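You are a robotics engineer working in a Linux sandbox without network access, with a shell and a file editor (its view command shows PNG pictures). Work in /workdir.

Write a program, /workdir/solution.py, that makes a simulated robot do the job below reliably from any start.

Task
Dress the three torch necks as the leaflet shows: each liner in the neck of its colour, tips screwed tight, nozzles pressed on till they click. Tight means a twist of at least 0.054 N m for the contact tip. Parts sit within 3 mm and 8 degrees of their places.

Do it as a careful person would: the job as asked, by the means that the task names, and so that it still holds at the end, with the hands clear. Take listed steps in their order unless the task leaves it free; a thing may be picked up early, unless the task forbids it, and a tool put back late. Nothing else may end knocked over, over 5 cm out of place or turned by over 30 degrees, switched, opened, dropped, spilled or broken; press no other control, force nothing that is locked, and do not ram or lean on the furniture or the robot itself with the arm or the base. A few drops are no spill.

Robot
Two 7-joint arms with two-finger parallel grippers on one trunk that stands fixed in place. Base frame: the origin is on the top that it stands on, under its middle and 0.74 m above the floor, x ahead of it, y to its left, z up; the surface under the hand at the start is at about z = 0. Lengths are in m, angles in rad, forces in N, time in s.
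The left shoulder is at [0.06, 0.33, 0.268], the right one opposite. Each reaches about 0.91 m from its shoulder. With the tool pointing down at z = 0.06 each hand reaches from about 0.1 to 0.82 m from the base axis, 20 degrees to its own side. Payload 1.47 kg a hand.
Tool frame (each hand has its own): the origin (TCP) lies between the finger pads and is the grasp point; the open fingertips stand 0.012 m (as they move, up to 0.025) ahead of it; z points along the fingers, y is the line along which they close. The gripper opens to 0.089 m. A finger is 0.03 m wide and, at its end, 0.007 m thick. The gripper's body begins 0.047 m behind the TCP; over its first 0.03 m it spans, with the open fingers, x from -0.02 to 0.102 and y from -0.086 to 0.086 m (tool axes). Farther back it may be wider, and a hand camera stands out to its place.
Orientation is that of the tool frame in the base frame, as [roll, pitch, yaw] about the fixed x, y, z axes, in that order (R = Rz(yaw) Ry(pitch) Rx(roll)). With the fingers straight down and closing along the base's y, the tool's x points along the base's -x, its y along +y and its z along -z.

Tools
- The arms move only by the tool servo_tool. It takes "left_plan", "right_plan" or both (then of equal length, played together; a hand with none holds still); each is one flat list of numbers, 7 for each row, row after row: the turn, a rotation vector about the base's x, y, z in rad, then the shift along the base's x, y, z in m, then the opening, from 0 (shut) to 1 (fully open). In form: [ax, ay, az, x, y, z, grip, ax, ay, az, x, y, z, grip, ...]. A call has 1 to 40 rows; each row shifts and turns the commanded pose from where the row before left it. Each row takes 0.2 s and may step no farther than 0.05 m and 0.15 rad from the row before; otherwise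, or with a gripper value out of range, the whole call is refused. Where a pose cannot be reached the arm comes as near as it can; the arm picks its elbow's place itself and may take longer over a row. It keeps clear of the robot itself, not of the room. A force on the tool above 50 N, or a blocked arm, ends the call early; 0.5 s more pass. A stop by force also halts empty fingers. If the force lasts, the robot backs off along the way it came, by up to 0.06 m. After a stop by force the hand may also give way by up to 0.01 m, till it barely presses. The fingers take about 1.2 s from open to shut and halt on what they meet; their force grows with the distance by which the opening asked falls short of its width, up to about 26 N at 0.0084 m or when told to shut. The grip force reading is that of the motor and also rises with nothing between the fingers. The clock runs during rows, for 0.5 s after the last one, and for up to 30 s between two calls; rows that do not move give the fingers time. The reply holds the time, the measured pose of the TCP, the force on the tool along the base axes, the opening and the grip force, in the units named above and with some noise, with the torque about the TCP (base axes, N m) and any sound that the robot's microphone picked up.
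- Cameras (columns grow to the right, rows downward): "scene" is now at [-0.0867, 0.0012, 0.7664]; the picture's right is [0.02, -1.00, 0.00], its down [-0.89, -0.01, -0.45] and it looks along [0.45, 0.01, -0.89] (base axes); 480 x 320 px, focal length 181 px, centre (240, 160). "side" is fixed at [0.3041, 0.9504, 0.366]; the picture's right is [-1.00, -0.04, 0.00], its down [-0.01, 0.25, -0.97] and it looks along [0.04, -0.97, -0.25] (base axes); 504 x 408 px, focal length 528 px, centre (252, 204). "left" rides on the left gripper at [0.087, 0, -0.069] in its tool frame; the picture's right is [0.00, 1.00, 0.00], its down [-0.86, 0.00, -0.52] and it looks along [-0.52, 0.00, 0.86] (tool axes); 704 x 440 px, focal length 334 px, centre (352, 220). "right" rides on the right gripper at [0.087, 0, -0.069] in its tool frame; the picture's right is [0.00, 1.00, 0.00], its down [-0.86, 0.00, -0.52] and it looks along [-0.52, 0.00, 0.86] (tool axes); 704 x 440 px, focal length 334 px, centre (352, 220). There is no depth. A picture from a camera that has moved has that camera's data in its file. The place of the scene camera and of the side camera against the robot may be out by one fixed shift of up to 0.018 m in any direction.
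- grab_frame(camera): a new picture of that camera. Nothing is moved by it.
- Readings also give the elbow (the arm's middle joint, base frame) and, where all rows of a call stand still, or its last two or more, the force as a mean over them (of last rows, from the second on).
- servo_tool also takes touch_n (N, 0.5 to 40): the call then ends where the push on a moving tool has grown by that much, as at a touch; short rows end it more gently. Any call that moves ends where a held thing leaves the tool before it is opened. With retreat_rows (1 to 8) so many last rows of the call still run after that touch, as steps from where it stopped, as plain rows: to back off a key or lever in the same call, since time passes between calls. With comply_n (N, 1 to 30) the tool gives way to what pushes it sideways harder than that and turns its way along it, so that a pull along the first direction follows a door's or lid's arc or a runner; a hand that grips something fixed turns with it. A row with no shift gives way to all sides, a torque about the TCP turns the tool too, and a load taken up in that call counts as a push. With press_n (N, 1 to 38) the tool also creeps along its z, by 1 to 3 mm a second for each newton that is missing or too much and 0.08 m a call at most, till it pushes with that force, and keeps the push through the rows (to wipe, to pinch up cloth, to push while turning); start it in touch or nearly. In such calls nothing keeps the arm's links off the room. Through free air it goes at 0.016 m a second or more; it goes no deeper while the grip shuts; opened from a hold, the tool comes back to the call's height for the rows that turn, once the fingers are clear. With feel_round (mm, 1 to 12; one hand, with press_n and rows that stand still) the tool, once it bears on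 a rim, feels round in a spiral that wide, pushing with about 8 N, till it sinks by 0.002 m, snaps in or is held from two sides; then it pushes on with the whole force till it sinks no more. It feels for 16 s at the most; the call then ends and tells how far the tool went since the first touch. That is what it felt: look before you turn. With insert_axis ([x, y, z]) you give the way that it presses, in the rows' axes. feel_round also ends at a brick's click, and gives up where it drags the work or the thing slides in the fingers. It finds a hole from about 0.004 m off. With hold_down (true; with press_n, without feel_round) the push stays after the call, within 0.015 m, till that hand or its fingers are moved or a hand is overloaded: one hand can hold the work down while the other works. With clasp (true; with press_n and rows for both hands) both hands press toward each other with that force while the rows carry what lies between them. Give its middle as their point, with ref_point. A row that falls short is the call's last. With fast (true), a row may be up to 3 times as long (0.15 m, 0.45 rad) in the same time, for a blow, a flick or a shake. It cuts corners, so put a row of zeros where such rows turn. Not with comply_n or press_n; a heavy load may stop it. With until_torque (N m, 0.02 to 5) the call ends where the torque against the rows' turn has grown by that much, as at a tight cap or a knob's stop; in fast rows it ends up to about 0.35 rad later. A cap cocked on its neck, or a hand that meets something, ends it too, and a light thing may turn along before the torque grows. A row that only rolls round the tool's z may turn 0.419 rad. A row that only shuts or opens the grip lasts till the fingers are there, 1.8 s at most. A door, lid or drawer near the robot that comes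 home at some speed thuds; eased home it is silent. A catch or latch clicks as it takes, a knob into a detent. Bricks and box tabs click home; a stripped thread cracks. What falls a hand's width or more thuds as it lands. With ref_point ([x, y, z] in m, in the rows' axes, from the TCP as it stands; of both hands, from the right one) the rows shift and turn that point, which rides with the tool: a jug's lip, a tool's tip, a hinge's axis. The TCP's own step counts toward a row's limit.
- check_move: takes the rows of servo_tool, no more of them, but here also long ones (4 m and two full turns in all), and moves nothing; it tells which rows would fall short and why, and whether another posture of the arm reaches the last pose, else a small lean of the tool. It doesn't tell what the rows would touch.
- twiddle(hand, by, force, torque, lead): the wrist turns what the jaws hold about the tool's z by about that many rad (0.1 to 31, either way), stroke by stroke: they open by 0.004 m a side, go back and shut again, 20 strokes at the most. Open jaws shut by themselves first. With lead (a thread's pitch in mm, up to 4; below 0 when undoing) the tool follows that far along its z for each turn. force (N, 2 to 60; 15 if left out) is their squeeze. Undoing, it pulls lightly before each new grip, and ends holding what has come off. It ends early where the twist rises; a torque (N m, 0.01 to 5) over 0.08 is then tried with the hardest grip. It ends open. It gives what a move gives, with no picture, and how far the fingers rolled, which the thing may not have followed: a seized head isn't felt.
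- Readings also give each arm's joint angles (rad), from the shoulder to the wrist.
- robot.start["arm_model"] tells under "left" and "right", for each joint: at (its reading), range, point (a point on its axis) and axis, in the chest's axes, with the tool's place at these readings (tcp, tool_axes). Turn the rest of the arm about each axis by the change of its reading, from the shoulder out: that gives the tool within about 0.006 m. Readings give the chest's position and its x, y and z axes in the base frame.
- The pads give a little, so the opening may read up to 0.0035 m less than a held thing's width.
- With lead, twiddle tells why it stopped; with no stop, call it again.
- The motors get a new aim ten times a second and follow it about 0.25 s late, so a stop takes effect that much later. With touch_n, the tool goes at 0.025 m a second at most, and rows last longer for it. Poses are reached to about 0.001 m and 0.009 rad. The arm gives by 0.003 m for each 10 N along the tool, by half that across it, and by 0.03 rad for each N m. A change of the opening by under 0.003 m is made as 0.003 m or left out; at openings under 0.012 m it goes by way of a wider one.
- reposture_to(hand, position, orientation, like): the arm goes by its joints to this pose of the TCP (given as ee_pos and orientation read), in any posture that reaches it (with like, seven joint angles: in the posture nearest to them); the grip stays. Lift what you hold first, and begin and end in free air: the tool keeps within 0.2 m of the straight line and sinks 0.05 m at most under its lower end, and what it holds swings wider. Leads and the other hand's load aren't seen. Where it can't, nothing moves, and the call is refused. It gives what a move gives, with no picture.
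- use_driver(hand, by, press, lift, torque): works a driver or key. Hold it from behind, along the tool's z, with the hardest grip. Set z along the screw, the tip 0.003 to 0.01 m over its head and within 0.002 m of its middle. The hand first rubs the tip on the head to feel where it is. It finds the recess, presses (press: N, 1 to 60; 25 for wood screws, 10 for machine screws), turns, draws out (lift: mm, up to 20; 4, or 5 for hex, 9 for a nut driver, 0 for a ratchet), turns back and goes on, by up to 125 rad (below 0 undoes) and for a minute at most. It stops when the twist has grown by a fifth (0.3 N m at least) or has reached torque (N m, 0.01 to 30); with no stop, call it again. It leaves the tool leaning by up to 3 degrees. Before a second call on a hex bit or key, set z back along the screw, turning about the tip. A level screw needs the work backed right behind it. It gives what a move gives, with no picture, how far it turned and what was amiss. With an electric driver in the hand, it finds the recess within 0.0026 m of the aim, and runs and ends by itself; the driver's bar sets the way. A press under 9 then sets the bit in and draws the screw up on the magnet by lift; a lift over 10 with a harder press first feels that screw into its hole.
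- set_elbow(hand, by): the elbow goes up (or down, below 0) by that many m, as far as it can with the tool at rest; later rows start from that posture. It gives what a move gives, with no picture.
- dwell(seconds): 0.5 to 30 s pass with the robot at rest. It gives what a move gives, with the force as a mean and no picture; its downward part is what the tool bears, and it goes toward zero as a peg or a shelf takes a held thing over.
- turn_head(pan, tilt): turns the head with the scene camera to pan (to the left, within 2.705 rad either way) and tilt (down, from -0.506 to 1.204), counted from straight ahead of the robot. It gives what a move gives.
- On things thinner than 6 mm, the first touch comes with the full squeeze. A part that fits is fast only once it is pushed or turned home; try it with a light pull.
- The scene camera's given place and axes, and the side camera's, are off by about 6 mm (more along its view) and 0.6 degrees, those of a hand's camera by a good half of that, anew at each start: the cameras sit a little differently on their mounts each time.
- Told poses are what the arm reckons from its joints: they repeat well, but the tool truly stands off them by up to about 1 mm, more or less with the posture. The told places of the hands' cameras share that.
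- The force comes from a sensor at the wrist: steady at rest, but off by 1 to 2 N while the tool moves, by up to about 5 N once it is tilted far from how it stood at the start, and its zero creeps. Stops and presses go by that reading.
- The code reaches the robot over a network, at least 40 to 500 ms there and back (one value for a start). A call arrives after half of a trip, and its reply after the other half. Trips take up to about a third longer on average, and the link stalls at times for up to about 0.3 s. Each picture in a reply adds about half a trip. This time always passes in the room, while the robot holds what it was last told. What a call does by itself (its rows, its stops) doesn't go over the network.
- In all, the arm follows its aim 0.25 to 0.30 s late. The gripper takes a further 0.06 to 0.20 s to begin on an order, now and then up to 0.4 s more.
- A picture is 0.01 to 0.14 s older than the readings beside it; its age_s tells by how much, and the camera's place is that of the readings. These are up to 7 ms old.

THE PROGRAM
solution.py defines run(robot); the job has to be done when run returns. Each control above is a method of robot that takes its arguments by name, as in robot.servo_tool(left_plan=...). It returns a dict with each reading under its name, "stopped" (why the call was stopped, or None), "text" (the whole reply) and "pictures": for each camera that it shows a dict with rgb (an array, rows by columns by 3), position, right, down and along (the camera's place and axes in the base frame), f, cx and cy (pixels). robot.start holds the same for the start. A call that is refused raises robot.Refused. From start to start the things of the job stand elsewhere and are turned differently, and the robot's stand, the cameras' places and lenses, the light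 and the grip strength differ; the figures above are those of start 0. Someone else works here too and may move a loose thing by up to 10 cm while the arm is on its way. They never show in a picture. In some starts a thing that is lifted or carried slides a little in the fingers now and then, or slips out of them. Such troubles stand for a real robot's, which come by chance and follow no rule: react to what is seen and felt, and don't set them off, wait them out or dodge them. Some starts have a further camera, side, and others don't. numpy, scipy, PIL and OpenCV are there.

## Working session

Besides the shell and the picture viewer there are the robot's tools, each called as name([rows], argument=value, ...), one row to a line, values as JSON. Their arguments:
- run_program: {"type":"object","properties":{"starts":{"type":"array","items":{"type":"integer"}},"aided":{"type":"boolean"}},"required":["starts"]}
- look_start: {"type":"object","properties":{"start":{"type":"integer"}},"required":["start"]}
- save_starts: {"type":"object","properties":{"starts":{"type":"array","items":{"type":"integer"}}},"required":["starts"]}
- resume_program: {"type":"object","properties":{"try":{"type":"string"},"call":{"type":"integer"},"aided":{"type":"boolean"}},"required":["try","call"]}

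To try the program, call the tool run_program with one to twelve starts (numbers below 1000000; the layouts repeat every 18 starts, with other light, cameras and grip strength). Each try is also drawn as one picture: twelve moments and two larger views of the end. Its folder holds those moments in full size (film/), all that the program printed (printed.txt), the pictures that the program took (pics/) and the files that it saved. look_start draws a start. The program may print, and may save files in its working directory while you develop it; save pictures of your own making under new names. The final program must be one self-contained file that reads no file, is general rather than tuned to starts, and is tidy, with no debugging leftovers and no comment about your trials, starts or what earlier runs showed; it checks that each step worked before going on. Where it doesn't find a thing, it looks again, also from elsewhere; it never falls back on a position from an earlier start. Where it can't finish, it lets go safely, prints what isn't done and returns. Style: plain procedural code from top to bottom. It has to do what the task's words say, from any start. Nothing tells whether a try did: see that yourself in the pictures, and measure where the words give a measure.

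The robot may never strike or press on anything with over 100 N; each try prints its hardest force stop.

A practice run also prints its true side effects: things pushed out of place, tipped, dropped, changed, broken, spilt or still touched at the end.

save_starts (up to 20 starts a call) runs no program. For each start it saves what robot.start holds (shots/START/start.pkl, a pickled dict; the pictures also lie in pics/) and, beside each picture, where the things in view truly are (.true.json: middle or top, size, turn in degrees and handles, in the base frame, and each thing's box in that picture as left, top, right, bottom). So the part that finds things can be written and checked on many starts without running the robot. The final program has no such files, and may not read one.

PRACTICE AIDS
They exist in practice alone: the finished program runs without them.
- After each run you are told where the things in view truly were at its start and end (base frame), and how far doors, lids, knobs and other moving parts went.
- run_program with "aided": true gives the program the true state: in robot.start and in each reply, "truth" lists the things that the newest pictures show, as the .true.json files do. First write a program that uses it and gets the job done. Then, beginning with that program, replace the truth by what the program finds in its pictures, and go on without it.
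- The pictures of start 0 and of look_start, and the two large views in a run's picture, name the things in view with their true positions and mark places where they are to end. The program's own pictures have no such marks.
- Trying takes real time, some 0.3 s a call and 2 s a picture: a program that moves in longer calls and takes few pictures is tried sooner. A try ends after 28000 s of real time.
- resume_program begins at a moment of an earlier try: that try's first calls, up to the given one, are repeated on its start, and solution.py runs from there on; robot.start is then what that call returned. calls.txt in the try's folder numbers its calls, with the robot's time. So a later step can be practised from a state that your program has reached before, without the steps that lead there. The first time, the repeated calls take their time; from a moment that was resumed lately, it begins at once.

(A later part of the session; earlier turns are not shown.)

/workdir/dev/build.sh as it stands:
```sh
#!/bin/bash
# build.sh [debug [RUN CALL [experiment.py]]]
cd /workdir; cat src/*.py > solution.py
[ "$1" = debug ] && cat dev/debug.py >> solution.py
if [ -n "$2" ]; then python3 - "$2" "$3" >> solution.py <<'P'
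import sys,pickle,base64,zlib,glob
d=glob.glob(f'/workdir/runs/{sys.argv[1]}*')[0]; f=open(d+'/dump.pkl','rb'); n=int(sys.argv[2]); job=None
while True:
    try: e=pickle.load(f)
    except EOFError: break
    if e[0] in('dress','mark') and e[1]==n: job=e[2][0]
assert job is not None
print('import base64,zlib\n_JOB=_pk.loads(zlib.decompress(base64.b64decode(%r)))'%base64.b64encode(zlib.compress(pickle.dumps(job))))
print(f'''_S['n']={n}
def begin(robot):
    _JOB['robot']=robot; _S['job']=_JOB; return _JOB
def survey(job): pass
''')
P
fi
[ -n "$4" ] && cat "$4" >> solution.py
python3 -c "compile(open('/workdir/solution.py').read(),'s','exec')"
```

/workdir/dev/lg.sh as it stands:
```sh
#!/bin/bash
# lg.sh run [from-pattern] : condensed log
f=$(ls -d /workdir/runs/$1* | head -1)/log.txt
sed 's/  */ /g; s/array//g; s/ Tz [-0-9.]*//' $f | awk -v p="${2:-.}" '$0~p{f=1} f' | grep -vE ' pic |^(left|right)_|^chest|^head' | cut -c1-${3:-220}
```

```bash
cd /workdir && cat src/85_necks.py src/90_job.py dev/debug.py
```

```text
# ---------------------------------------------------------------- work at a neck

# For each kind: how low its foot is taken while held, and how low it must have got to be let go.
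DEPTHS = {"liner": (0.099, 0.114), "ring": (0.104, 0.123), "diffuser": (0.106, 0.123), "tip": (0.118, 0.1245), "nozzle": (0.108, 0.116)}
# For each kind: the opening at which the fingertips bear on its top, and the push that takes it home.
PUSHES = {"liner": (0.0, 4), "ring": (0.017, 5), "diffuser": (0.0165, 5), "nozzle": (0.0145, 30)}
TIP_TORQUE, TIP_LEAD = 0.09, 1.0


def family(kind):
    return kind.split()[-1]


def neck_solids(job, colour):
    """A neck and what it wears, as (kind, pose)."""
    T = pose(p=job["necks"][colour])
    return [("collar", T), ("stem", T)] + [(kind, shifted(T, SEATS[kind] * Z)) for kind in job["dressed"][colour]]


def neck_top(job, colour):
    return max(T[2, 3] + length(kind) for kind, T in neck_solids(job, colour))


def foot_of(job, hand):
    return apply(tool_pose(job, hand), job["held"][hand]["pose"][:3, 3]) + job["bias"][hand]


def register(job, view, colour, screens=()):
    """Shift the view's camera across its line of sight till the neck lies where the picture shows it."""
    solids = neck_solids(job, colour)
    across = frame(job["necks"][colour] + 0.11 * Z - eye(view))[:, :2]
    items = [(view, solid_edges(kind, [solid for solid in solids if solid[0] != kind] + list(screens)),
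              lambda x, T=T: shifted(T, across @ x)) for kind, T in solids]
    shift = across @ fit_edges(items, [2 * MM, 2 * MM], (5, 3, 2, 1.5))[0]
    view["camera"] = shifted(view["camera"], -shift)
    job["bias"][view["hand"]] = view["tool"][:3, 3] - shift - tool_pose(job, view["hand"])[:3, 3]
    return view


def bring_to_neck(job, hand, kind, colour):
    """Set the hand over the neck, with the part or to work on it, and the other hand's camera where it sees both."""
    spotter, neck, width = other(hand), job["necks"][colour], 2 * radius(kind)
    U = job["held"][hand]["pose"] if job["held"][hand] else inverse(tool_at(DOWN, BARE[kind] * Z, 0, 0, width))
    low, high = DEPTHS[family(kind)][0], neck_top(job, colour) + 0.02 + length(kind) * (not job["held"][hand])
    targets = np.array([pose(turn(yaw * Z), neck + low * Z) @ inverse(U) for yaw in np.arange(0, 6.2, np.pi / 12)])
    park(job, spotter)
    postures, costs = rate_poses(job, hand, targets, 0.5 + 0.5 * targets[:, 0, 0], (high - low) * Z, gripper_boxes(width + 0.012),
                                 room_boxes(job, neck=colour), arm_body(job, spotter))
    go_to_best(job, hand, np.array([shifted(T, (high - low) * Z) for T in targets]), postures, costs)
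    tool = tool_pose(job, hand)
    bare = apply(tool @ U, np.linspace(0.05, 0.6, 8)[:, None] * length(kind) * Z)[:8 * bool(job["held"][hand])]
    boxes, centres, radii = arm_body(job, hand)
    sweep = placed(shifted(tool, (low - high) * Z), gripper_boxes(width + 0.012))[6:]
    if kind == "tip":
        sweep += disc_boxes(neck + 0.21 * Z, 0.11, 0.1)
    sight = unit(apply(tool, CAMERA[:3, 3]) - bare.mean(0)) if len(bare) else Z
    go_to_best(job, spotter, *rate_looks(job, spotter, np.vstack([bare, neck + np.outer([0.09, 0.1, 0.11, 0.12], Z)]), (0.3, 0.15, 0.5),
                                         (0.23, 0.27, 0.31), lambda sights: 5 * ramp(sights @ sight, 0.2, 0.9),
                                         (boxes[:12], centres, radii), colour, sweep))
    set_grip(job, spotter, OPEN)


def line_up(job, hand, colour):
    """Stand the held part on the neck's axis, a little above it."""
    held = job["held"][hand]
    kind = held["kind"]
    for _ in range(3):
        screens = [(kind, tool_pose(job, hand) @ held["pose"])]
        gauge(job, hand, [register(job, look(job, name, colour), colour, screens) for name in HANDS])
        goal = job["necks"][colour] + (neck_top(job, colour) + 5 * MM) * Z - job["bias"][hand]
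        T = job["aim"][hand] @ held["pose"]
        target = pose(swing(T[:3, 2], Z) @ T[:3, :3], goal) @ inverse(held["pose"])
        boxes = room_boxes(job, neck=colour) + arm_body(job, other(hand))[0]
        if box_gaps(target[None], hand_boxes(job, hand), boxes)[0] < 2 * MM or not can_move(job, hand, target):
            raise Trouble(f"the {kind} has turned in the fingers")
        move(job, hand, target, 0.005, touch_n=5)
        if norm((T[:3, 3] - goal) * [1, 1, 0.3]) < 1.5 * MM and T[2, 2] > np.cos(0.05):
            break
    settle(job, hand, held["pose"][:3, 3], goal)


def press(job, hand, force, rows=5, **options):
    """Push straight down with this force; what was heard and felt."""
    reply = call(job, "servo_tool", **{hand + "_plan": [0, 0, 0, 0, 0, 0, job["grip"][hand]] * rows}, press_n=force, **options)
    job["aim"][hand] = tool_pose(job, hand)
    return reply["text"]


def lower(job, hand, depth, enough):
    """Lower the held part toward the depth, feeling for the way where it bears on a rim; whether it got far enough."""
    for _ in range(2):
        if foot_of(job, hand)[2] > enough:
            move_by(job, hand, (depth - foot_of(job, hand)[2]) * Z, 0.0015, touch_n=3)
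        if foot_of(job, hand)[2] > enough:
            press(job, hand, 8, feel_round=3)
    return foot_of(job, hand)[2] < enough


def set_on(job, hand, colour):
    """Put the held part onto the neck and let go of it."""
    kind = job["held"][hand]["kind"]
    for _ in range(3):
        line_up(job, hand, colour)
        if lower(job, hand, *DEPTHS[family(kind)]):
            if kind in ("tip", "nozzle"):
                press(job, hand, 6)
            let_go(job, hand)
            job["last seen"][kind] = job["necks"][colour]
            return
        move_by(job, hand, (neck_top(job, colour) + 5 * MM - foot_of(job, hand)[2]) * Z, 0.005)
    raise Trouble(f"the {kind} doesn't go onto the {colour} neck")


def height_on_neck(job, kind, colour, views):
    """How far the part stands above its seat on this neck, or None where the views don't show it there."""
    covers, seat = neck_solids(job, colour), pose(p=job["necks"][colour] + SEATS[kind] * Z)
    shifts = grid([0, -0.7, 0.7], [0, -0.7, 0.7], np.arange(-1, 30, 0.5)).reshape(-1, 3) * MM
    rows = as_row(kind, seat) + np.pad(shifts, ((0, 0), (0, 3)))
    fits = np.mean([outline_fit(view, kind, rows, False, covers) for view in views], axis=0)
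    first = shifts[fits.argmax()]
    items = [(view, solid_edges(kind, covers), lambda x: shifted(seat, first + x)) for view in views]
    lift = first[2] + fit_edges(items, [0.5 * MM, 0.5 * MM, 1.5 * MM], (2.5, 2, 1.5))[0][2]
    return lift if fits.max() > 0.35 else None


def inspect(job, hand, kind, colour):
    """Draw the hand up from the neck and see how far the part stands above its seat; None if it isn't there."""
    T = tool_pose(job, hand)
    move_by(job, hand, max(0.0, SEATS[kind] + length(kind) + 0.06 - T[2, 3]) * Z, 0.012)
    screens = [(kind, pose(p=job["necks"][colour] + (SEATS[kind] + k) * Z)) for k in (0, 0.01, 0.02) if "liner" not in kind]
    return height_on_neck(job, kind, colour, [register(job, look(job, name, colour), colour, screens) for name in HANDS])


def stand_over(job, hand, colour, height, width):
    """Set the empty hand upright on the neck's axis, its fingertips at this height."""
    R = job["aim"][hand][:3, :3]
    goal = job["necks"][colour] + (height + finger_end(width)) * Z - job["bias"][hand]
    move(job, hand, pose(swing(R[:, 2], -Z) @ R, goal), 0.005, touch_n=6)
    settle(job, hand, finger_end(width) * Z, goal - finger_end(width) * Z)


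def push_home(job, hand, kind, colour, lift):
    """Push a part down to its seat with the fingertips; whether it clicked."""
    width, force = PUSHES[family(kind)]
    top = SEATS[kind] + length(kind)
    stand_over(job, hand, colour, top + lift + 0.012, width)
    set_grip(job, hand, width)
    move_by(job, hand, -(lift + 0.014) * Z, 0.002, touch_n=3)
    heard = press(job, hand, force, 10)
    move_by(job, hand, 0.03 * Z, 0.008)
    set_grip(job, hand, 0.04)
    return "heard" in heard


def screw_tight(job, hand, colour, lift):
    """Turn the tip down its thread till the wrist feels the twist; whether it did."""
    set_grip(job, hand, 0.024)
    stand_over(job, hand, colour, SEATS["tip"] + length("tip") + lift + 5 * MM, 0.012)
    stand_over(job, hand, colour, SEATS["tip"] + BARE["tip"] + lift, 0.012)
    for _ in range(3):
        text = call(job, "twiddle", hand=hand, by=28, lead=TIP_LEAD, torque=TIP_TORQUE)["text"]
        job["aim"][hand] = tool_pose(job, hand)
        if "stopped" in text:
            break
    set_grip(job, hand, 0.03)
    return "rose to the torque" in text


def finish(job, hand, kind, colour):
    """Bring a part that was let go on a neck to its seat and see that it is there; False if it isn't on the neck."""
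    fast = kind not in ("tip", "nozzle")
    for _ in range(4):
        lift = inspect(job, hand, kind, colour)
        if lift is None or (lift < 2 * MM and fast):
            return lift is not None
        fast = screw_tight(job, hand, colour, lift) if kind == "tip" else push_home(job, hand, kind, colour, lift) or fast
    raise Hopeless(f"the {kind} doesn't go home on the {colour} neck")


# ---------------------------------------------------------------- the job

def holder(job):
    return next((hand for hand in HANDS if job["held"][hand]), None)


def fetch(job, kind):
    """Get a part of this kind into a hand that holds it by its top; that hand."""
    if not holder(job):
        pick(job, kind)
    if job["held"][holder(job)]["use"] == "shift":
        put_down(job, holder(job))
        pick(job, kind)
    if job["held"][holder(job)]["use"] == "shift":
        raise Trouble(f"the {kind} still lies awkwardly")
    if job["held"][holder(job)]["use"] == "pass":
        pass_over(job, holder(job))
    return holder(job)


def dress(job, kind, colour):
    """Put one part onto one neck, beginning anew from wherever a trouble leaves things."""
    job["failed grasps"], unchecked = [], []
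    for _ in range(14):
        try:
            if unchecked and not holder(job):
                hand = unchecked.pop()
                bring_to_neck(job, hand, kind, colour)
            else:
                hand = fetch(job, kind)
                bring_to_neck(job, hand, kind, colour)
                unchecked = [hand, other(hand)]
                set_on(job, hand, colour)
            if finish(job, hand, kind, colour):
                job["dressed"][colour].append(kind)
                return
            print(f"the {kind} isn't to be seen on the {colour} neck")
            unchecked = unchecked[1:]
        except Trouble as trouble:
            print(f"{trouble}; trying again")
            make_safe(job)
    raise Hopeless(f"the {kind} for the {colour} neck gave too much trouble")


def let_go_safely(job):
    """Put down whatever is held, and take both hands away."""
    for hand in HANDS * 2:
        try:
            make_safe(job)
            if job["held"][hand]:
                put_down(job, hand)
            park(job, hand)
        except Trouble as trouble:
            print(trouble)


def begin(robot):
    """All that is known at the start; till the table is seen, the room above it counts as taken."""
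    arms = {hand: arm_model(robot.start, hand) for hand in HANDS}
    job = {"robot": robot, "reading": robot.start, "arms": arms, "stand": stand_boxes(arms),
           "park": {hand: park_posture(arms[hand]) for hand in HANDS},
           "furniture": [box(np.eye(4), [0.2, -0.7, 0], [1, 0.7, 0.18]), box(np.eye(4), [0.58, -0.7, 0], [1, 0.7, 0.28])],
           "block": None, "necks": {}, "dressed": {colour: [] for colour in NECK_COLOURS},
           "parts": [], "last seen": {}, "failed grasps": [], "held": dict.fromkeys(HANDS),
           "mounts": {}, "tints": {}, "bias": {}, "grip": dict.fromkeys(HANDS, 1.0)}
    job["aim"] = {hand: tool_pose(job, hand) for hand in HANDS}
    return job


def run(robot):
    job = begin(robot)
    steps = {colour: [colour + " liner", "ring", "diffuser", "tip", "nozzle"] for colour in NECK_COLOURS}
    try:
        survey(job)
    except Trouble as trouble:
        print(trouble)
    for step, colour in product(range(5), job["necks"]):
        if len(job["dressed"][colour]) == step:
            try:
                dress(job, steps[colour][step], colour)
            except Hopeless as reason:
                print(reason)
                let_go_safely(job)
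    let_go_safely(job)
    missing = [f"{kind} on the {colour} neck" for colour in steps for kind in steps[colour] if kind not in job["dressed"][colour]]
    print("Not done: " + ", ".join(missing) if missing else "All three necks are dressed.")


# ================================================================ dev only
import pickle as _pk, time as _tm, traceback as _tb
np.set_printoptions(suppress=True,linewidth=220)
_LOG=open('log.txt','w'); _S={'n':0,'truth':[],'k':0}
_T0=_tm.time()
def log(*a): print(*a,file=_LOG,flush=True)
def _mm(v,d=1): return (np.asarray(v)*1000).round(d)
def _kind(n): return n.replace(' wire','') if 'liner' in n else n.split()[-1]
def _near(kind,p):
    T=[t for t in _S['truth'] if _kind(t['name'])==kind]
    if not T: return ''
    t=min(T,key=lambda t:norm(np.array(t['centre'])-p)); return f"| truth d={_mm(np.array(t['centre'])-p)} tilt {t['tilt']} yaw {t['yaw']} z {t['foot_top_z']}"
def _state(job): return {k:v for k,v in job.items() if k!='robot' and k!='reading'}|{'reading':{k:v for k,v in job['reading'].items() if k!='pictures'}}
def _err(h,r):
    if 'job' not in _S: return ''
    T=tool_pose({'reading':r},h); A=_S['job']['aim'][h]
    return 'e %s %s'%(_mm(T[:3,3]-A[:3,3]),_mm(rotvec(T[:3,:3]@A[:3,:3].T),0))
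class _Robot:
    def __init__(s,r): s._r=r; s.start=r.start; s.Refused=r.Refused
    def __getattr__(s,name):
        def f(**kw):
            _S['n']+=1
            try: r=getattr(s._r,name)(**kw)
            except s._r.Refused as e: log(' ',_S['n'],name,'REFUSED',e); raise
            if 'truth' in r: _S['truth']=r['truth']
            if name=='grab_frame': _S['pic']=r['pictures'][kw['camera']]; log(' ',_S['n'],'pic',kw['camera']); return r
            if name=='check_move':
                if 'fall short' in r['text']: log('  check',r['text'][:300])
                return r
            h=kw.get('hand') or ('left' if 'left_plan' in kw else 'right' if 'right_plan' in kw else _S.get('h','left')); _S['h']=h
            extra=[l[:110].replace(': the force on the tool changed by as much as was asked; the commanded pose is now the measured one',' touch').replace(': the force on the tool changed by as much as was asked; the commanded pose is now',' touch') for l in r['text'].split('\n') if l and not l.startswith(('left_','right_','clock','chest','head','left joints','right joints','hardest press','stops so far'))]
            opt={k:v for k,v in kw.items() if k in('touch_n','press_n','feel_round','torque','until_torque')}
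            log(' ',_S['n'],name[:5],h[0],r['clock'],_mm(r[h+'_ee_pos']),'F',r[h+'_ft_force'],'Tz',r[h+'_ft_torque'][2],'w',r[h+'_grip_width'],opt or '',_err(h,r),
                np.round(r[h+'_joint angles'],2) if any('reach' in e or 'block' in e for e in extra) or (name=='reposture_to' and np.abs(np.array(kw['like'])-r[h+'_joint angles']).max()>.15) else '',extra or '')
            return r
        return f
def _wrap(name,after=None,before=None):
    f=globals()[name]
    def g(*a,**k):
        t=_tm.process_time()
        if before: before(*a,**k)
        else: log(name,*[x for x in a if isinstance(x,(str,float))])
        r=f(*a,**k)
        if after: after(r,*a,**k)
        return r
    globals()[name]=g
def _dump(tag,*things):
    def slim(x):
        if isinstance(x,dict) and 'rgb' in x: return {k:v for k,v in x.items() if k in('tool','camera','width','f','centre','hand','boxes','balls','tint','n')}
        if isinstance(x,dict) and 'robot' in x: return _state(x)
        if isinstance(x,list): return [slim(y) for y in x]
        return x
    with open('dump.pkl','ab') as f: _pk.dump((tag,_S['n'],[slim(x) for x in things],_S['truth']),f)
_nop=lambda *a,**k:None
_wrap('snap',lambda r,*a:r.update(n=_S['n']),_nop)
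for _n in('pick','pass_over','put_down','bring_to_neck','set_on','finish','push_home','screw_tight','make_safe','examine'): _wrap(_n)
def _b(job,kind,colour): log('=====',kind,colour,'after call',_S['n'],'cpu',round(_tm.process_time()),'wall',round(_tm.time()-_T0)); _S['k']=0; _dump('dress',job,kind,colour)
_wrap('dress',None,_b); _wrap('begin',lambda r,*a:_S.update(job=r),_nop)
def _a(r,job):
    log('necks',{c:_mm(p[:2]) for c,p in job['necks'].items()})
    for p in sorted(job['parts'],key=lambda p:p['kind']): log('   part',p['kind'],_mm(middle(p['kind'],p['pose']),0),p['pose'][:3,2].round(2),round(p['fit'],2))
_wrap('survey',_a)
def _a(r,job,view):
    if view['n']>40:
        for p in job['parts']:
            c=middle(p['kind'],p['pose'])
            if p['seen'] and (norm(c-eye(view))<.19 or p['fit']<SURE): log('   part',p['kind'],_mm(c),'yaw %.0f rise %.2f'%(np.degrees(np.arctan2(p['pose'][1,2],p['pose'][0,2])),p['pose'][2,2]),'seen %.2f fit %.2f'%(p['seen'],p['fit']),_near(p['kind'],c))
_wrap('update_parts',_a,lambda job,view:_dump('update',job,view))
_wrap('plan_grasp',lambda g,job,part,**k:log('   plan',part['kind'],_mm(middle(part['kind'],part['pose'])[:2],0),g and (g['use'],g['hand'],round(float(g['cost']),1),'tilt %.0f'%np.degrees(np.arccos(-g['tool'][2,2])))),_nop)
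def _a(r,job,hand,views):
    H=job['held'][hand]; T=shifted(tool_pose(job,hand),job['bias'].get(hand,0))@H['pose']; c=middle(H['kind'],T)
    log('   gauge fit %.2f'%r,'in tool',_mm(H['pose'][:3,3]),H['pose'][:3,2].round(3),'moved',_mm(H['pose'][:3,3]-_S['was'][:3,3]),'foot',_mm(T[:3,3]),T[:3,2].round(3),'bias',{h[0]:_mm(b) for h,b in job['bias'].items()},_near(H['kind'],c))
def _b(job,hand,views): _S['was']=job['held'][hand]['pose']; _dump('gauge',job,hand,views)
_wrap('gauge',_a,_b)
_wrap('lower',lambda r,job,hand,*d:log('   lowered to',_mm(foot_of(job,hand)),_near(job['held'][hand]['kind'],foot_of(job,hand))),_nop)
_wrap('height_on_neck',lambda r,job,kind,colour,views:log('   lift',r and _mm(r),_near(kind,job['necks'][colour]+(SEATS[kind]+length(kind)/2)*Z)),lambda job,kind,colour,views:_dump('height',job,kind,colour,views))
_wrap('free_fit',lambda r,views,kind,T:log('   free fit %.2f'%r[1],_mm(middle(kind,r[0])),r[0][:3,2].round(2),_near(kind,middle(kind,r[0]))),lambda views,kind,T:_dump('free',views,kind,T))
_print=print
def print(*a,**k):
    _print(*a,**k)
    if 'file' not in k:
        log('!!!',*a); _S['k']+=1
        if _S['k']>6 or isinstance(a[0],Hopeless): raise _Abort
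class _Abort(BaseException): pass
_run=run
def run(robot):
    try: _run(_Robot(robot))
    except _Abort: pass
    except Exception: log(_tb.format_exc()); raise
    finally: log('cpu',round(_tm.process_time()),'wall',round(_tm.time()-_T0))
```

```bash
cd /workdir && grep -n "=====" runs/012_start12/log.txt; dev/lg.sh 012 "===== tip yellow" 200 | head -90; cat runs/012_start12/printed.txt
```

```text
1:===== diffuser yellow after call 456 cpu 0 wall 202
54:===== tip red after call 493 cpu 7 wall 259
130:===== tip yellow after call 554 cpu 15 wall 423
205:===== nozzle blue after call 615 cpu 22 wall 613
===== tip yellow after call 554 cpu 15 wall 423
pick tip
 plan tip [ 437. -365.] ('pass', 'right', 2.1, 'tilt 0')
 555 repos l 1133.1 [450.5 296.9 287.8] F [0.1, -0.1, -0.1] w 0.0296 e [-0.4 0.6 -0.3] [-3. -0. 0.] 
 556 repos l 1136.0 [280.3 534.5 340.4] F [0.4, 0.1, 0.0] w 0.0296 e [0.8 0.1 0.4] [ 2. -4. -1.] 
 557 servo r 1138.0 [ 413.5 -177.2 236.5] F [-0.5, -0.1, -0.1] w 0.0268 e [-0.5 -0.1 0.1] [-1. -1. -0.] 
 558 repos r 1140.3 [ 429.7 -385.3 82.3] F [-0.2, 0.4, 0.1] w 0.0268 e [0.7 0.1 0.3] [1. 3. 1.] 
 part tip [ 436.7 -366.6 6.8] yaw 69 rise 0.00 seen 0.75 fit 0.83 | truth d=[-0.7 -0.4 -0.8] tilt 91 yaw 69.0 z [0.0, 0.013]
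 part diffuser [ 333.5 -232.5 7. ] yaw 0 rise 1.00 seen 0.36 fit 0.14 | truth d=[ 6.5 97.5 104. ] tilt 0 yaw 58.0 z [0.104, 0.118]
 plan tip [ 437. -367.] ('pass', 'right', 1.9, 'tilt 0')
 560 servo r 1143.0 [ 428.8 -387.3 71.7] F [-0.5, 0.2, -0.1] w 0.0268 e [-0.2 -0.5 -0.3] [-1. 4. -0.] 
 562 servo r 1146.3 [ 428.8 -386.9 26.5] F [-0.7, 0.4, 0.1] w 0.0268 {'touch_n': 5} e [-0.2 -0.1 -0.5] [-1. 4. -0.] 
 563 servo r 1148.2 [ 428.7 -386.9 26.4] F [-0.8, 0.4, 0.0] w 0.0144 e [-0.3 -0.1 -0.6] [-1. 2. -0.] 
 564 servo r 1150.0 [ 429. -386.3 82.3] F [-0.5, 0.1, -0.5] w 0.0144 e [-0. 0.5 0.3] [-1. 2. -0.] 
pass_over right
 565 repos r 1154.7 [ 429.7 -386.6 240.6] F [-0.9, 0.2, -0.3] w 0.0144 e [-0.1 0.1 0.6] [-0. 2. -0.] 
 566 repos r 1156.6 [ 392.1 -105.2 241.8] F [-0.9, 0.0, -0.1] w 0.0144 e [ 0.1 0.3 -0. ] [-1. -3. -2.] 
 567 repos r 1158.5 [240.2 30.7 240. ] F [-0.5, 0.2, -0.1] w 0.0144 e [ 0.2 -0.1 -0. ] [ 3. -0. -0.] 
 568 repos r 1160.3 [240.7 38.7 171.5] F [-0.5, -0.1, -0.1] w 0.0144 e [ 0.2 0. -0.6] [ 1. -1. 3.] 
 569 repos r 1162.1 [240.2 30.6 97.7] F [-0.8, 0.0, -0.5] w 0.0144 e [ 0.2 -0.2 -0.3] [0. 5. 2.] 
 570 servo l 1163.3 [280.2 534.5 340.4] F [0.3, 0.0, 0.0] w 0.0296 e [0.7 0.1 0.4] [ 2. -4. -1.] 
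 571 repos l 1166.2 [422.1 599.3 318.6] F [1.3, 0.1, 0.6] w 0.0296 e [ 0.7 -0.2 -0.1] [-3. 1. 0.] 
 572 repos l 1168.5 [515. 354.9 224.8] F [1.5, 0.3, -0.8] w 0.0296 e [-0.3 -0. -0.1] [-2. 1. 4.] 
 573 repos l 1170.6 [239. 117.9 158.9] F [-0.7, 0.6, -1.4] w 0.0296 e [-1. 0.5 -0.2] [ 3. -5. 2.] 
 gauge fit 0.33 in tool [-1.6 -0.1 17.7] [-0.999 0.002 0.043] moved [ 1.6 -0.1 -1.9] foot [241. 44.8 85.7] [0. 0.729 0.685] bias {'l': ([0.3, 0.8, 0.3]), 'r': ([ 0.9, 0.3, -1.1])} | truth d=[-1. 1.7 0
 576 servo l 1173.7 [239.2 100.4 138.9] F [-0.6, 0.2, -1.6] w 0.0296 e [-0.9 0.1 -0.3] [ 1. 2. -4.] 
 577 servo l 1176.5 [240.1 74.9 114.8] F [-0.8, 0.5, -1.2] w 0.0296 {'touch_n': 4} e [ 0. 0.1 -0.4] [ 3. 2. -5.] 
 578 servo l 1178.3 [240.3 75.3 114.6] F [-0.4, 1.1, -1.3] w 0.0124 e [ 0.2 0.5 -0.6] [ 5. 2. -3.] 
 579 servo r 1179.9 [239.9 30.5 98.1] F [-0.6, 0.1, 0.0] w 0.03 e [-0.1 -0.3 0.1] [ 0. -4. 1.] 
 580 servo r 1181.6 [239.8 -5.2 132.6] F [-0.6, 0.1, -0.2] w 0.03 e [-0.2 -0.2 -0.3] [ 0. -4. 1.] 
bring_to_neck left tip yellow
 581 repos r 1183.5 [240.4 -5.1 190.4] F [-0.7, -0.1, -0.1] w 0.03 e [0.2 0.1 0.4] [0. 0. 2.] 
 582 repos r 1186.4 [ 408.9 -196.1 277.6] F [-0.6, 0.1, -0.3] w 0.03 e [-0.2 0.4 -0.2] [ 3. -1. -1.] 
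 583 repos r 1189.4 [ 279.7 -534.3 339.5] F [-0.7, 0.7, 0.0] w 0.03 e [-0. 0.3 -0.5] [0. 3. 5.] 
 584 repos l 1192.0 [240.3 75.3 240.6] F [-0.9, 0.0, -1.5] w 0.012 e [-0.4 0.4 0.6] [-4. 0. 1.] 
 585 repos l 1194.3 [453.9 -26.2 327.2] F [0.8, 1.0, -1.9] w 0.012 e [-0.1 -0.2 0.4] [ 3. -4. 1.] 
 586 reposture_to REFUSED it found no way there; nothing moved
 587 servo l 1196.4 [499.3 -39.8 336.4] F [0.6, 0.8, -2.5] w 0.012 e [ 0.1 0.8 -0.1] [-3. 0. 0.] 
 588 servo l 1197.8 [523.1 -52.9 327. ] F [0.8, 0.9, -1.8] w 0.012 e [0.2 0.2 0.6] [ 2. -2. -1.] 
 589 servo l 1199.2 [521.6 -68. 299.8] F [1.0, 0.7, -0.9] w 0.012 e [0.8 0.2 0.2] [ 2. 3. -2.] 
 590 repos l 1201.3 [ 340.2 -134.1 203.7] F [0.6, 0.6, -0.1] w 0.012 e [-0.7 0.2 0.2] [-1. 1. 1.] 
 591 repos r 1203.8 [ 452.5 -390.6 344.6] F [-0.6, 0.2, 0.0] w 0.03 e [ 0.4 1.2 -0.6] [-3. -1. 3.] 
 592 repos r 1205.7 [ 502.5 -133.5 283.4] F [-0.2, 0.5, -0.3] w 0.03 e [0.2 0.7 0.2] [-4. -1. 2.] 
 593 servo r 1207.7 [ 502.4 -134.5 283. ] F [-0.1, 0.3, -0.4] w 0.0888 e [ 0.1 -0.3 -0.2] [-3. -3. -0.] 
set_on left yellow
 gauge fit 0.26 in tool [-0.1 -0. 40.5] [-0.003 -0.003 -1. ] moved [-0.2 -0. -1. ] foot [ 341.1 -133.2 163.5] [ 0.007 -0.001 1. ] bias {'l': ([0.5, 1.3, 0.5]), 'r': ([ 0.5, -0.3, -0.2])} | truth d=[-0
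 597 servo l 1211.8 [ 339.7 -135. 187.1] F [0.3, 0.2, -0.3] w 0.012 {'touch_n': 5} e [-0.3 0.6 0.1] [ 2. -2. 3.] 
 gauge fit 0.24 in tool [-0.7 -0.1 40.8] [ 0.005 -0.003 -1. ] moved [-0.6 -0. 0.3] foot [ 341.2 -133.8 147.2] [-0.009 -0.004 1. ] bias {'l': ([0.6, 1.1, 0.9]), 'r': ([ 0.8, -0.3, -0.8])} | truth d=[-1
 601 servo l 1215.4 [ 339.7 -135.3 187.2] F [0.0, 0.0, -0.5] w 0.012 {'touch_n': 5} e [0.1 0.1 0.3] [ 2. -1. 2.] 
 602 servo l 1220.1 [ 340.3 -135.3 161.9] F [0.5, -0.2, 0.4] w 0.012 {'touch_n': 3} e [0.7 0.1 4.3] [ 2. -1. 2.] ['stopped in row 18 (left hand): the force on the tool changed by as much as was asked;
 lowered to [ 341.4 -134.2 122. ] | truth d=[-1.4 -0.8 18. ] tilt 0 yaw -76.0 z [0.121, 0.158]
 603 servo l 1222.1 [ 340.3 -135.4 161.9] F [-1.3, 2.6, 5.6] w 0.012 {'press_n': 6} e [ 0.7 0. -0. ] [ 2. -1. 2.] 
 604 servo l 1223.9 [ 340.2 -135.3 161.8] F [0.1, -0.1, 0.0] w 0.0244 e [-0.1 0.1 -0.1] [0. 0. 0.] 
finish left tip yellow
 605 servo l 1225.9 [ 339.5 -135.3 211.7] F [0.0, -0.2, -0.5] w 0.0244 e [-0.8 0.1 -3.6] [0. 0. 0.] 
 lift 2.0 | truth d=[-0.7 -0.6 3.4] tilt 0 yaw -77.0 z [0.121, 0.158]
screw_tight left yellow 0.0020071472180829882
 608 servo l 1229.9 [ 340.2 -135.5 187. ] F [0.2, -0.4, 0.2] w 0.0244 {'touch_n': 6} e [ 0.2 -0.1 0.8] [-2. 3. 0.] 
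 609 servo l 1232.1 [ 339.9 -135.4 160.1] F [0.0, -0.1, 0.1] w 0.0244 {'touch_n': 6} e [-0.1 -0. 0.1] [-1. 3. -0.] 
 610 twidd l 1292.0 [ 340. -135.7 157.3] F [0.0, 0.1, -0.4] w 0.0192 {'torque': 0.09} e [ 0. -0.3 -2.7] [ 11. -0. -886.] ['fingers rolled: 16.581', 'strokes: 6']
 611 twidd l 1316.7 [ 340.3 -135.2 157.7] F [-0.2, 0.2, 0.0] w 0.0196 {'torque': 0.09} e [0.3 0.5 0.4] [ -12. -20. 1281.] ['fingers rolled: 2.618', 'strokes: 3', 'stopped: the twist at the wrist rose 
 612 servo l 1318.2 [ 340.2 -135.2 157.7] F [-0.1, 0.2, 0.1] w 0.0296 e [-0.1 0. 0. ] [0. 0. 0.] 
 613 servo l 1320.2 [ 339.8 -134.8 215. ] F [0.2, -0.2, -0.5] w 0.0296 e [-0.5 0.4 -0.2] [0. 0. 0.] 
 lift -0.8 | truth d=[-0.7 -0.6 0.4] tilt 0 yaw -75.0 z [0.118, 0.155]
===== nozzle blue after call 615 cpu 22 wall 613
pick nozzle
 plan nozzle [200. -77.] ('pass', 'left', 2.6, 'tilt 0')
 plan nozzle [ 229. -257.] ('pass', 'left', 2.2, 'tilt 0')
 plan nozzle [ 356. -244.] ('pass', 'left', 2.1, 'tilt 0')
 616 repos r 1326.4 [ 452.6 -391.1 344.3] F [-0.4, 0.2, -0.5] w 0.0888 e [ 0.7 1. -0.8] [ 1. 2. -3.] 
 617 repos r 1329.0 [ 280.1 -534.5 339.3] F [-0.4, 0.4, -0.1] w 0.0888 e [ 0.4 0.1 -0.7] [4. 2. 1.] 
 618 servo l 1330.4 [ 339.9 -134.9 215.3] F [0.1, 0.3, 0.0] w 0.0396 e [-0.4 0.3 0.1] [ 2. -1. 0.] 
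 619 repos l 1332.4 [ 338.2 -246.7 189.8] F [-0.2, 0.3, -0.5] w 0.0396 e [ 0.9 0.6 -0.2] [ 1. 0. -1.] 
 620 repos l 1334.0 [ 337.3 -247.4 81.6] F [-0.3, -0.1, 0.0] w 0.0396 e [-0. -0.1 -0.1] [ 2. 0. -1.] 
 part nozzle [ 354.8 -245.9 12.8] yaw 15 rise 0.00 seen 0.78 fit 0.98 | truth d=[1.2 0.9 0.2] tilt 90 yaw 12.0 z [0.0, 0.026]
 part ring [ 322.6 -252.8 11.5] yaw 15 rise 0.00 seen 0.25 fit 0.05 | truth d=[ 17.4 117.8 86.5] tilt 0 yaw -58.0 z [0.092, 0.104]
 plan nozzle [ 355. -246.] ('pass', 'left', 2.1, 'tilt 0')
 622 servo l 1336.5 [ 336.1 -250.1 71.7] F [0.1, 0.2, -0.4] w 0.0396 e [-0.3 0.6 0. ] [-0. -0. 5.] 
 624 servo l 1339.8 [ 336. -250.6 27.1] F [-0.1, 0.3, 0.1] w 0.0396 {'touch_n': 5} e [-0.4 0.1 0.4] [-0. -0. 3.] 
 625 servo l 1341.4 [ 336. -250.6 27.3] F [-0.3, 0.2, 0.2] w 0.0256 e [-0.4 0.1 0.6] [-0. -0. 3.] 
 626 servo l 1343.2 [ 336.8 -250.7 81.2] F [-0.2, 0.2, -1.4] w 0.0256 e [ 0.4 -0. -0.5] [-0. -0. 3.] 
pass_over left
 627 repos l 1347.3 [ 337.7 -250.2 239. ] F [-0.1, -0.2, -0.9] w 0.0256 e [ 0.1 0.6 -1. ] [ 1. 1. -3.] 
 628 repos l 1350.0 [385.5 26.7 274.4] F [-1.0, -0.2, -0.6] w 0.0256 e [0.2 0.3 0.6] [-5. 4. -2.] 
 629 repos l 1352.8 [279.3 171.8 240. ] F [-0.9, 0.7, -1.4] w 0.0256 e [-0. -0.2 0. ] [ 2. 2. -0.] 
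 630 repos l 1354.4 [279.1 172. 96.4] F [-1.0, 0.4, -1.5] w 0.0256 e [-0.2 -0. 0.2] [-6. -0. 3.] 
 631 servo r 1356.4 [ 280.1 -534.5 339.3] F [-0.4, 0.4, -0.3] w 0.04 e [ 0.4 0.1 -0.7] [4. 2. 1.] 
 632 repos r 1358.7 [ 443.6 -365.2 290.7] F [-0.6, 0.0, -0.3] w 0.04 e [ 0. 0.3 -0.2] [ 3. -3. 2.] 
 633 repos r 1360.8 [ 437.8 -102.3 257.1] F [-0.6, 0.0, 0.1] w 0.04 e [ 0. 0.7 -0. ] [-0. 2. -3.] 
 634 repos r 1362.7 [246.8 95.5 239.4] F [-0.6, 0.2, 0.2] w 0.04 e [-0.1 0.1 -0.6] [ 1. -3. -2.] 
the diffuser isn't to be seen on the yellow neck
the nozzle doesn't go home on the blue neck
```

```bash
cd /workdir && head -8 runs/013_start12/log.txt | cut -c1-250; ls runs/013_start12 runs/013_start12/film; head -5 runs/013_start12/calls.txt; grep -n "stopped" runs/012_start12/log.txt | grep twidd | cut -c1-400
```

```text
  616 servo l 1258.6 [ 340.4 -135.8  223.3] F [-0.1, 0.0, -0.2] Tz -0.03 w 0.024  e [ 0.1 -0.6  8.1] [ -10.   14. -398.]  
  617 servo l 1261.0 [ 340.4 -136.2  193.1] F [0.1, -0.2, 0.1] Tz -0.02 w 0.024 {'touch_n': 6} e [ 0.4 -0.6  8.4] [ -17.   11. -398.]  
  618 servo l 1262.7 [ 340.1 -135.7  187.5] F [-0.1, 0.1, 0.2] Tz -0.03 w 0.024 {'touch_n': 5} e [ 0.1 -0.6  7.9] [ -16.   14. -398.]  
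  619 servo l 1264.0 [ 340.1 -135.7  186.5] F [-0.2, -0.2, 0.2] Tz -0.02 w 0.024 {'touch_n': 5} e [-0.1 -0.9  8.6] [ -17.   12. -398.]  
  620 servo l 1265.8 [ 339.9 -136.3  166.2] F [0.0, -0.1, 0.0] Tz -0.03 w 0.024 {'touch_n': 6} e [-0.1 -0.7  7.7] [ -16.   14. -398.]  
  621 servo l 1267.6 [ 340.9 -135.6  162.1] F [-0.3, -0.2, 0.3] Tz -0.02 w 0.024 {'touch_n': 5} e [ 0.5 -0.6  8.3] [ -17.   12. -398.]  
  622 servo l 1269.0 [ 340.  -135.9  159.8] F [-0.1, -0.1, -0.1] Tz -0.03 w 0.024 {'touch_n': 5} e [-0.1 -1.1  8.1] [ -15.   13. -398.]  
  623 servo l 1270.8 [ 340.1 -135.8  159.9] F [-0.2, 0.2, 0.0] Tz -0.03 w 0.0048  e [ 0.  -1.   8.2] [ -15.   13. -398.]  
runs/013_start12:
calls.txt
film
film.png
log.txt
pics
printed.txt
solution.py

runs/013_start12/film:
00_866s.png
01_911s.png
02_960s.png
03_960s.png
04_1010s.png
05_1130s.png
06_1191s.png
07_1255s.png
08_1325s.png
09_1325s.png
10_1405s.png
11_1406s.png
1 2.5 s reposture_to
2 5.0 s reposture_to
3 7.8 s reposture_to
4 10.4 s reposture_to
5 10.9 s grab_frame
124:  550 twidd l 1124.9 [340.3 -50.3 157.4] F [0.4, 0.1, 0.0] Tz -0.02 w 0.0196 {'torque': 0.09} e [-0.6 -0.8 -3.7] [ -3.   3. 324.]  ['fingers rolled: 19.303', 'strokes: 8', 'stopped: the twist at the wrist rose to the torque asked for']
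199:  611 twidd l 1316.7 [ 340.3 -135.2  157.7] F [-0.2, 0.2, 0.0] Tz -0.03 w 0.0196 {'torque': 0.09} e [0.3 0.5 0.4] [ -12.  -20. 1281.]  ['fingers rolled: 2.618', 'strokes: 3', 'stopped: the twist at the wrist rose to the torque asked for']
```

```bash
cd /workdir && dev/build.sh debug
```

```text
(no output)
```

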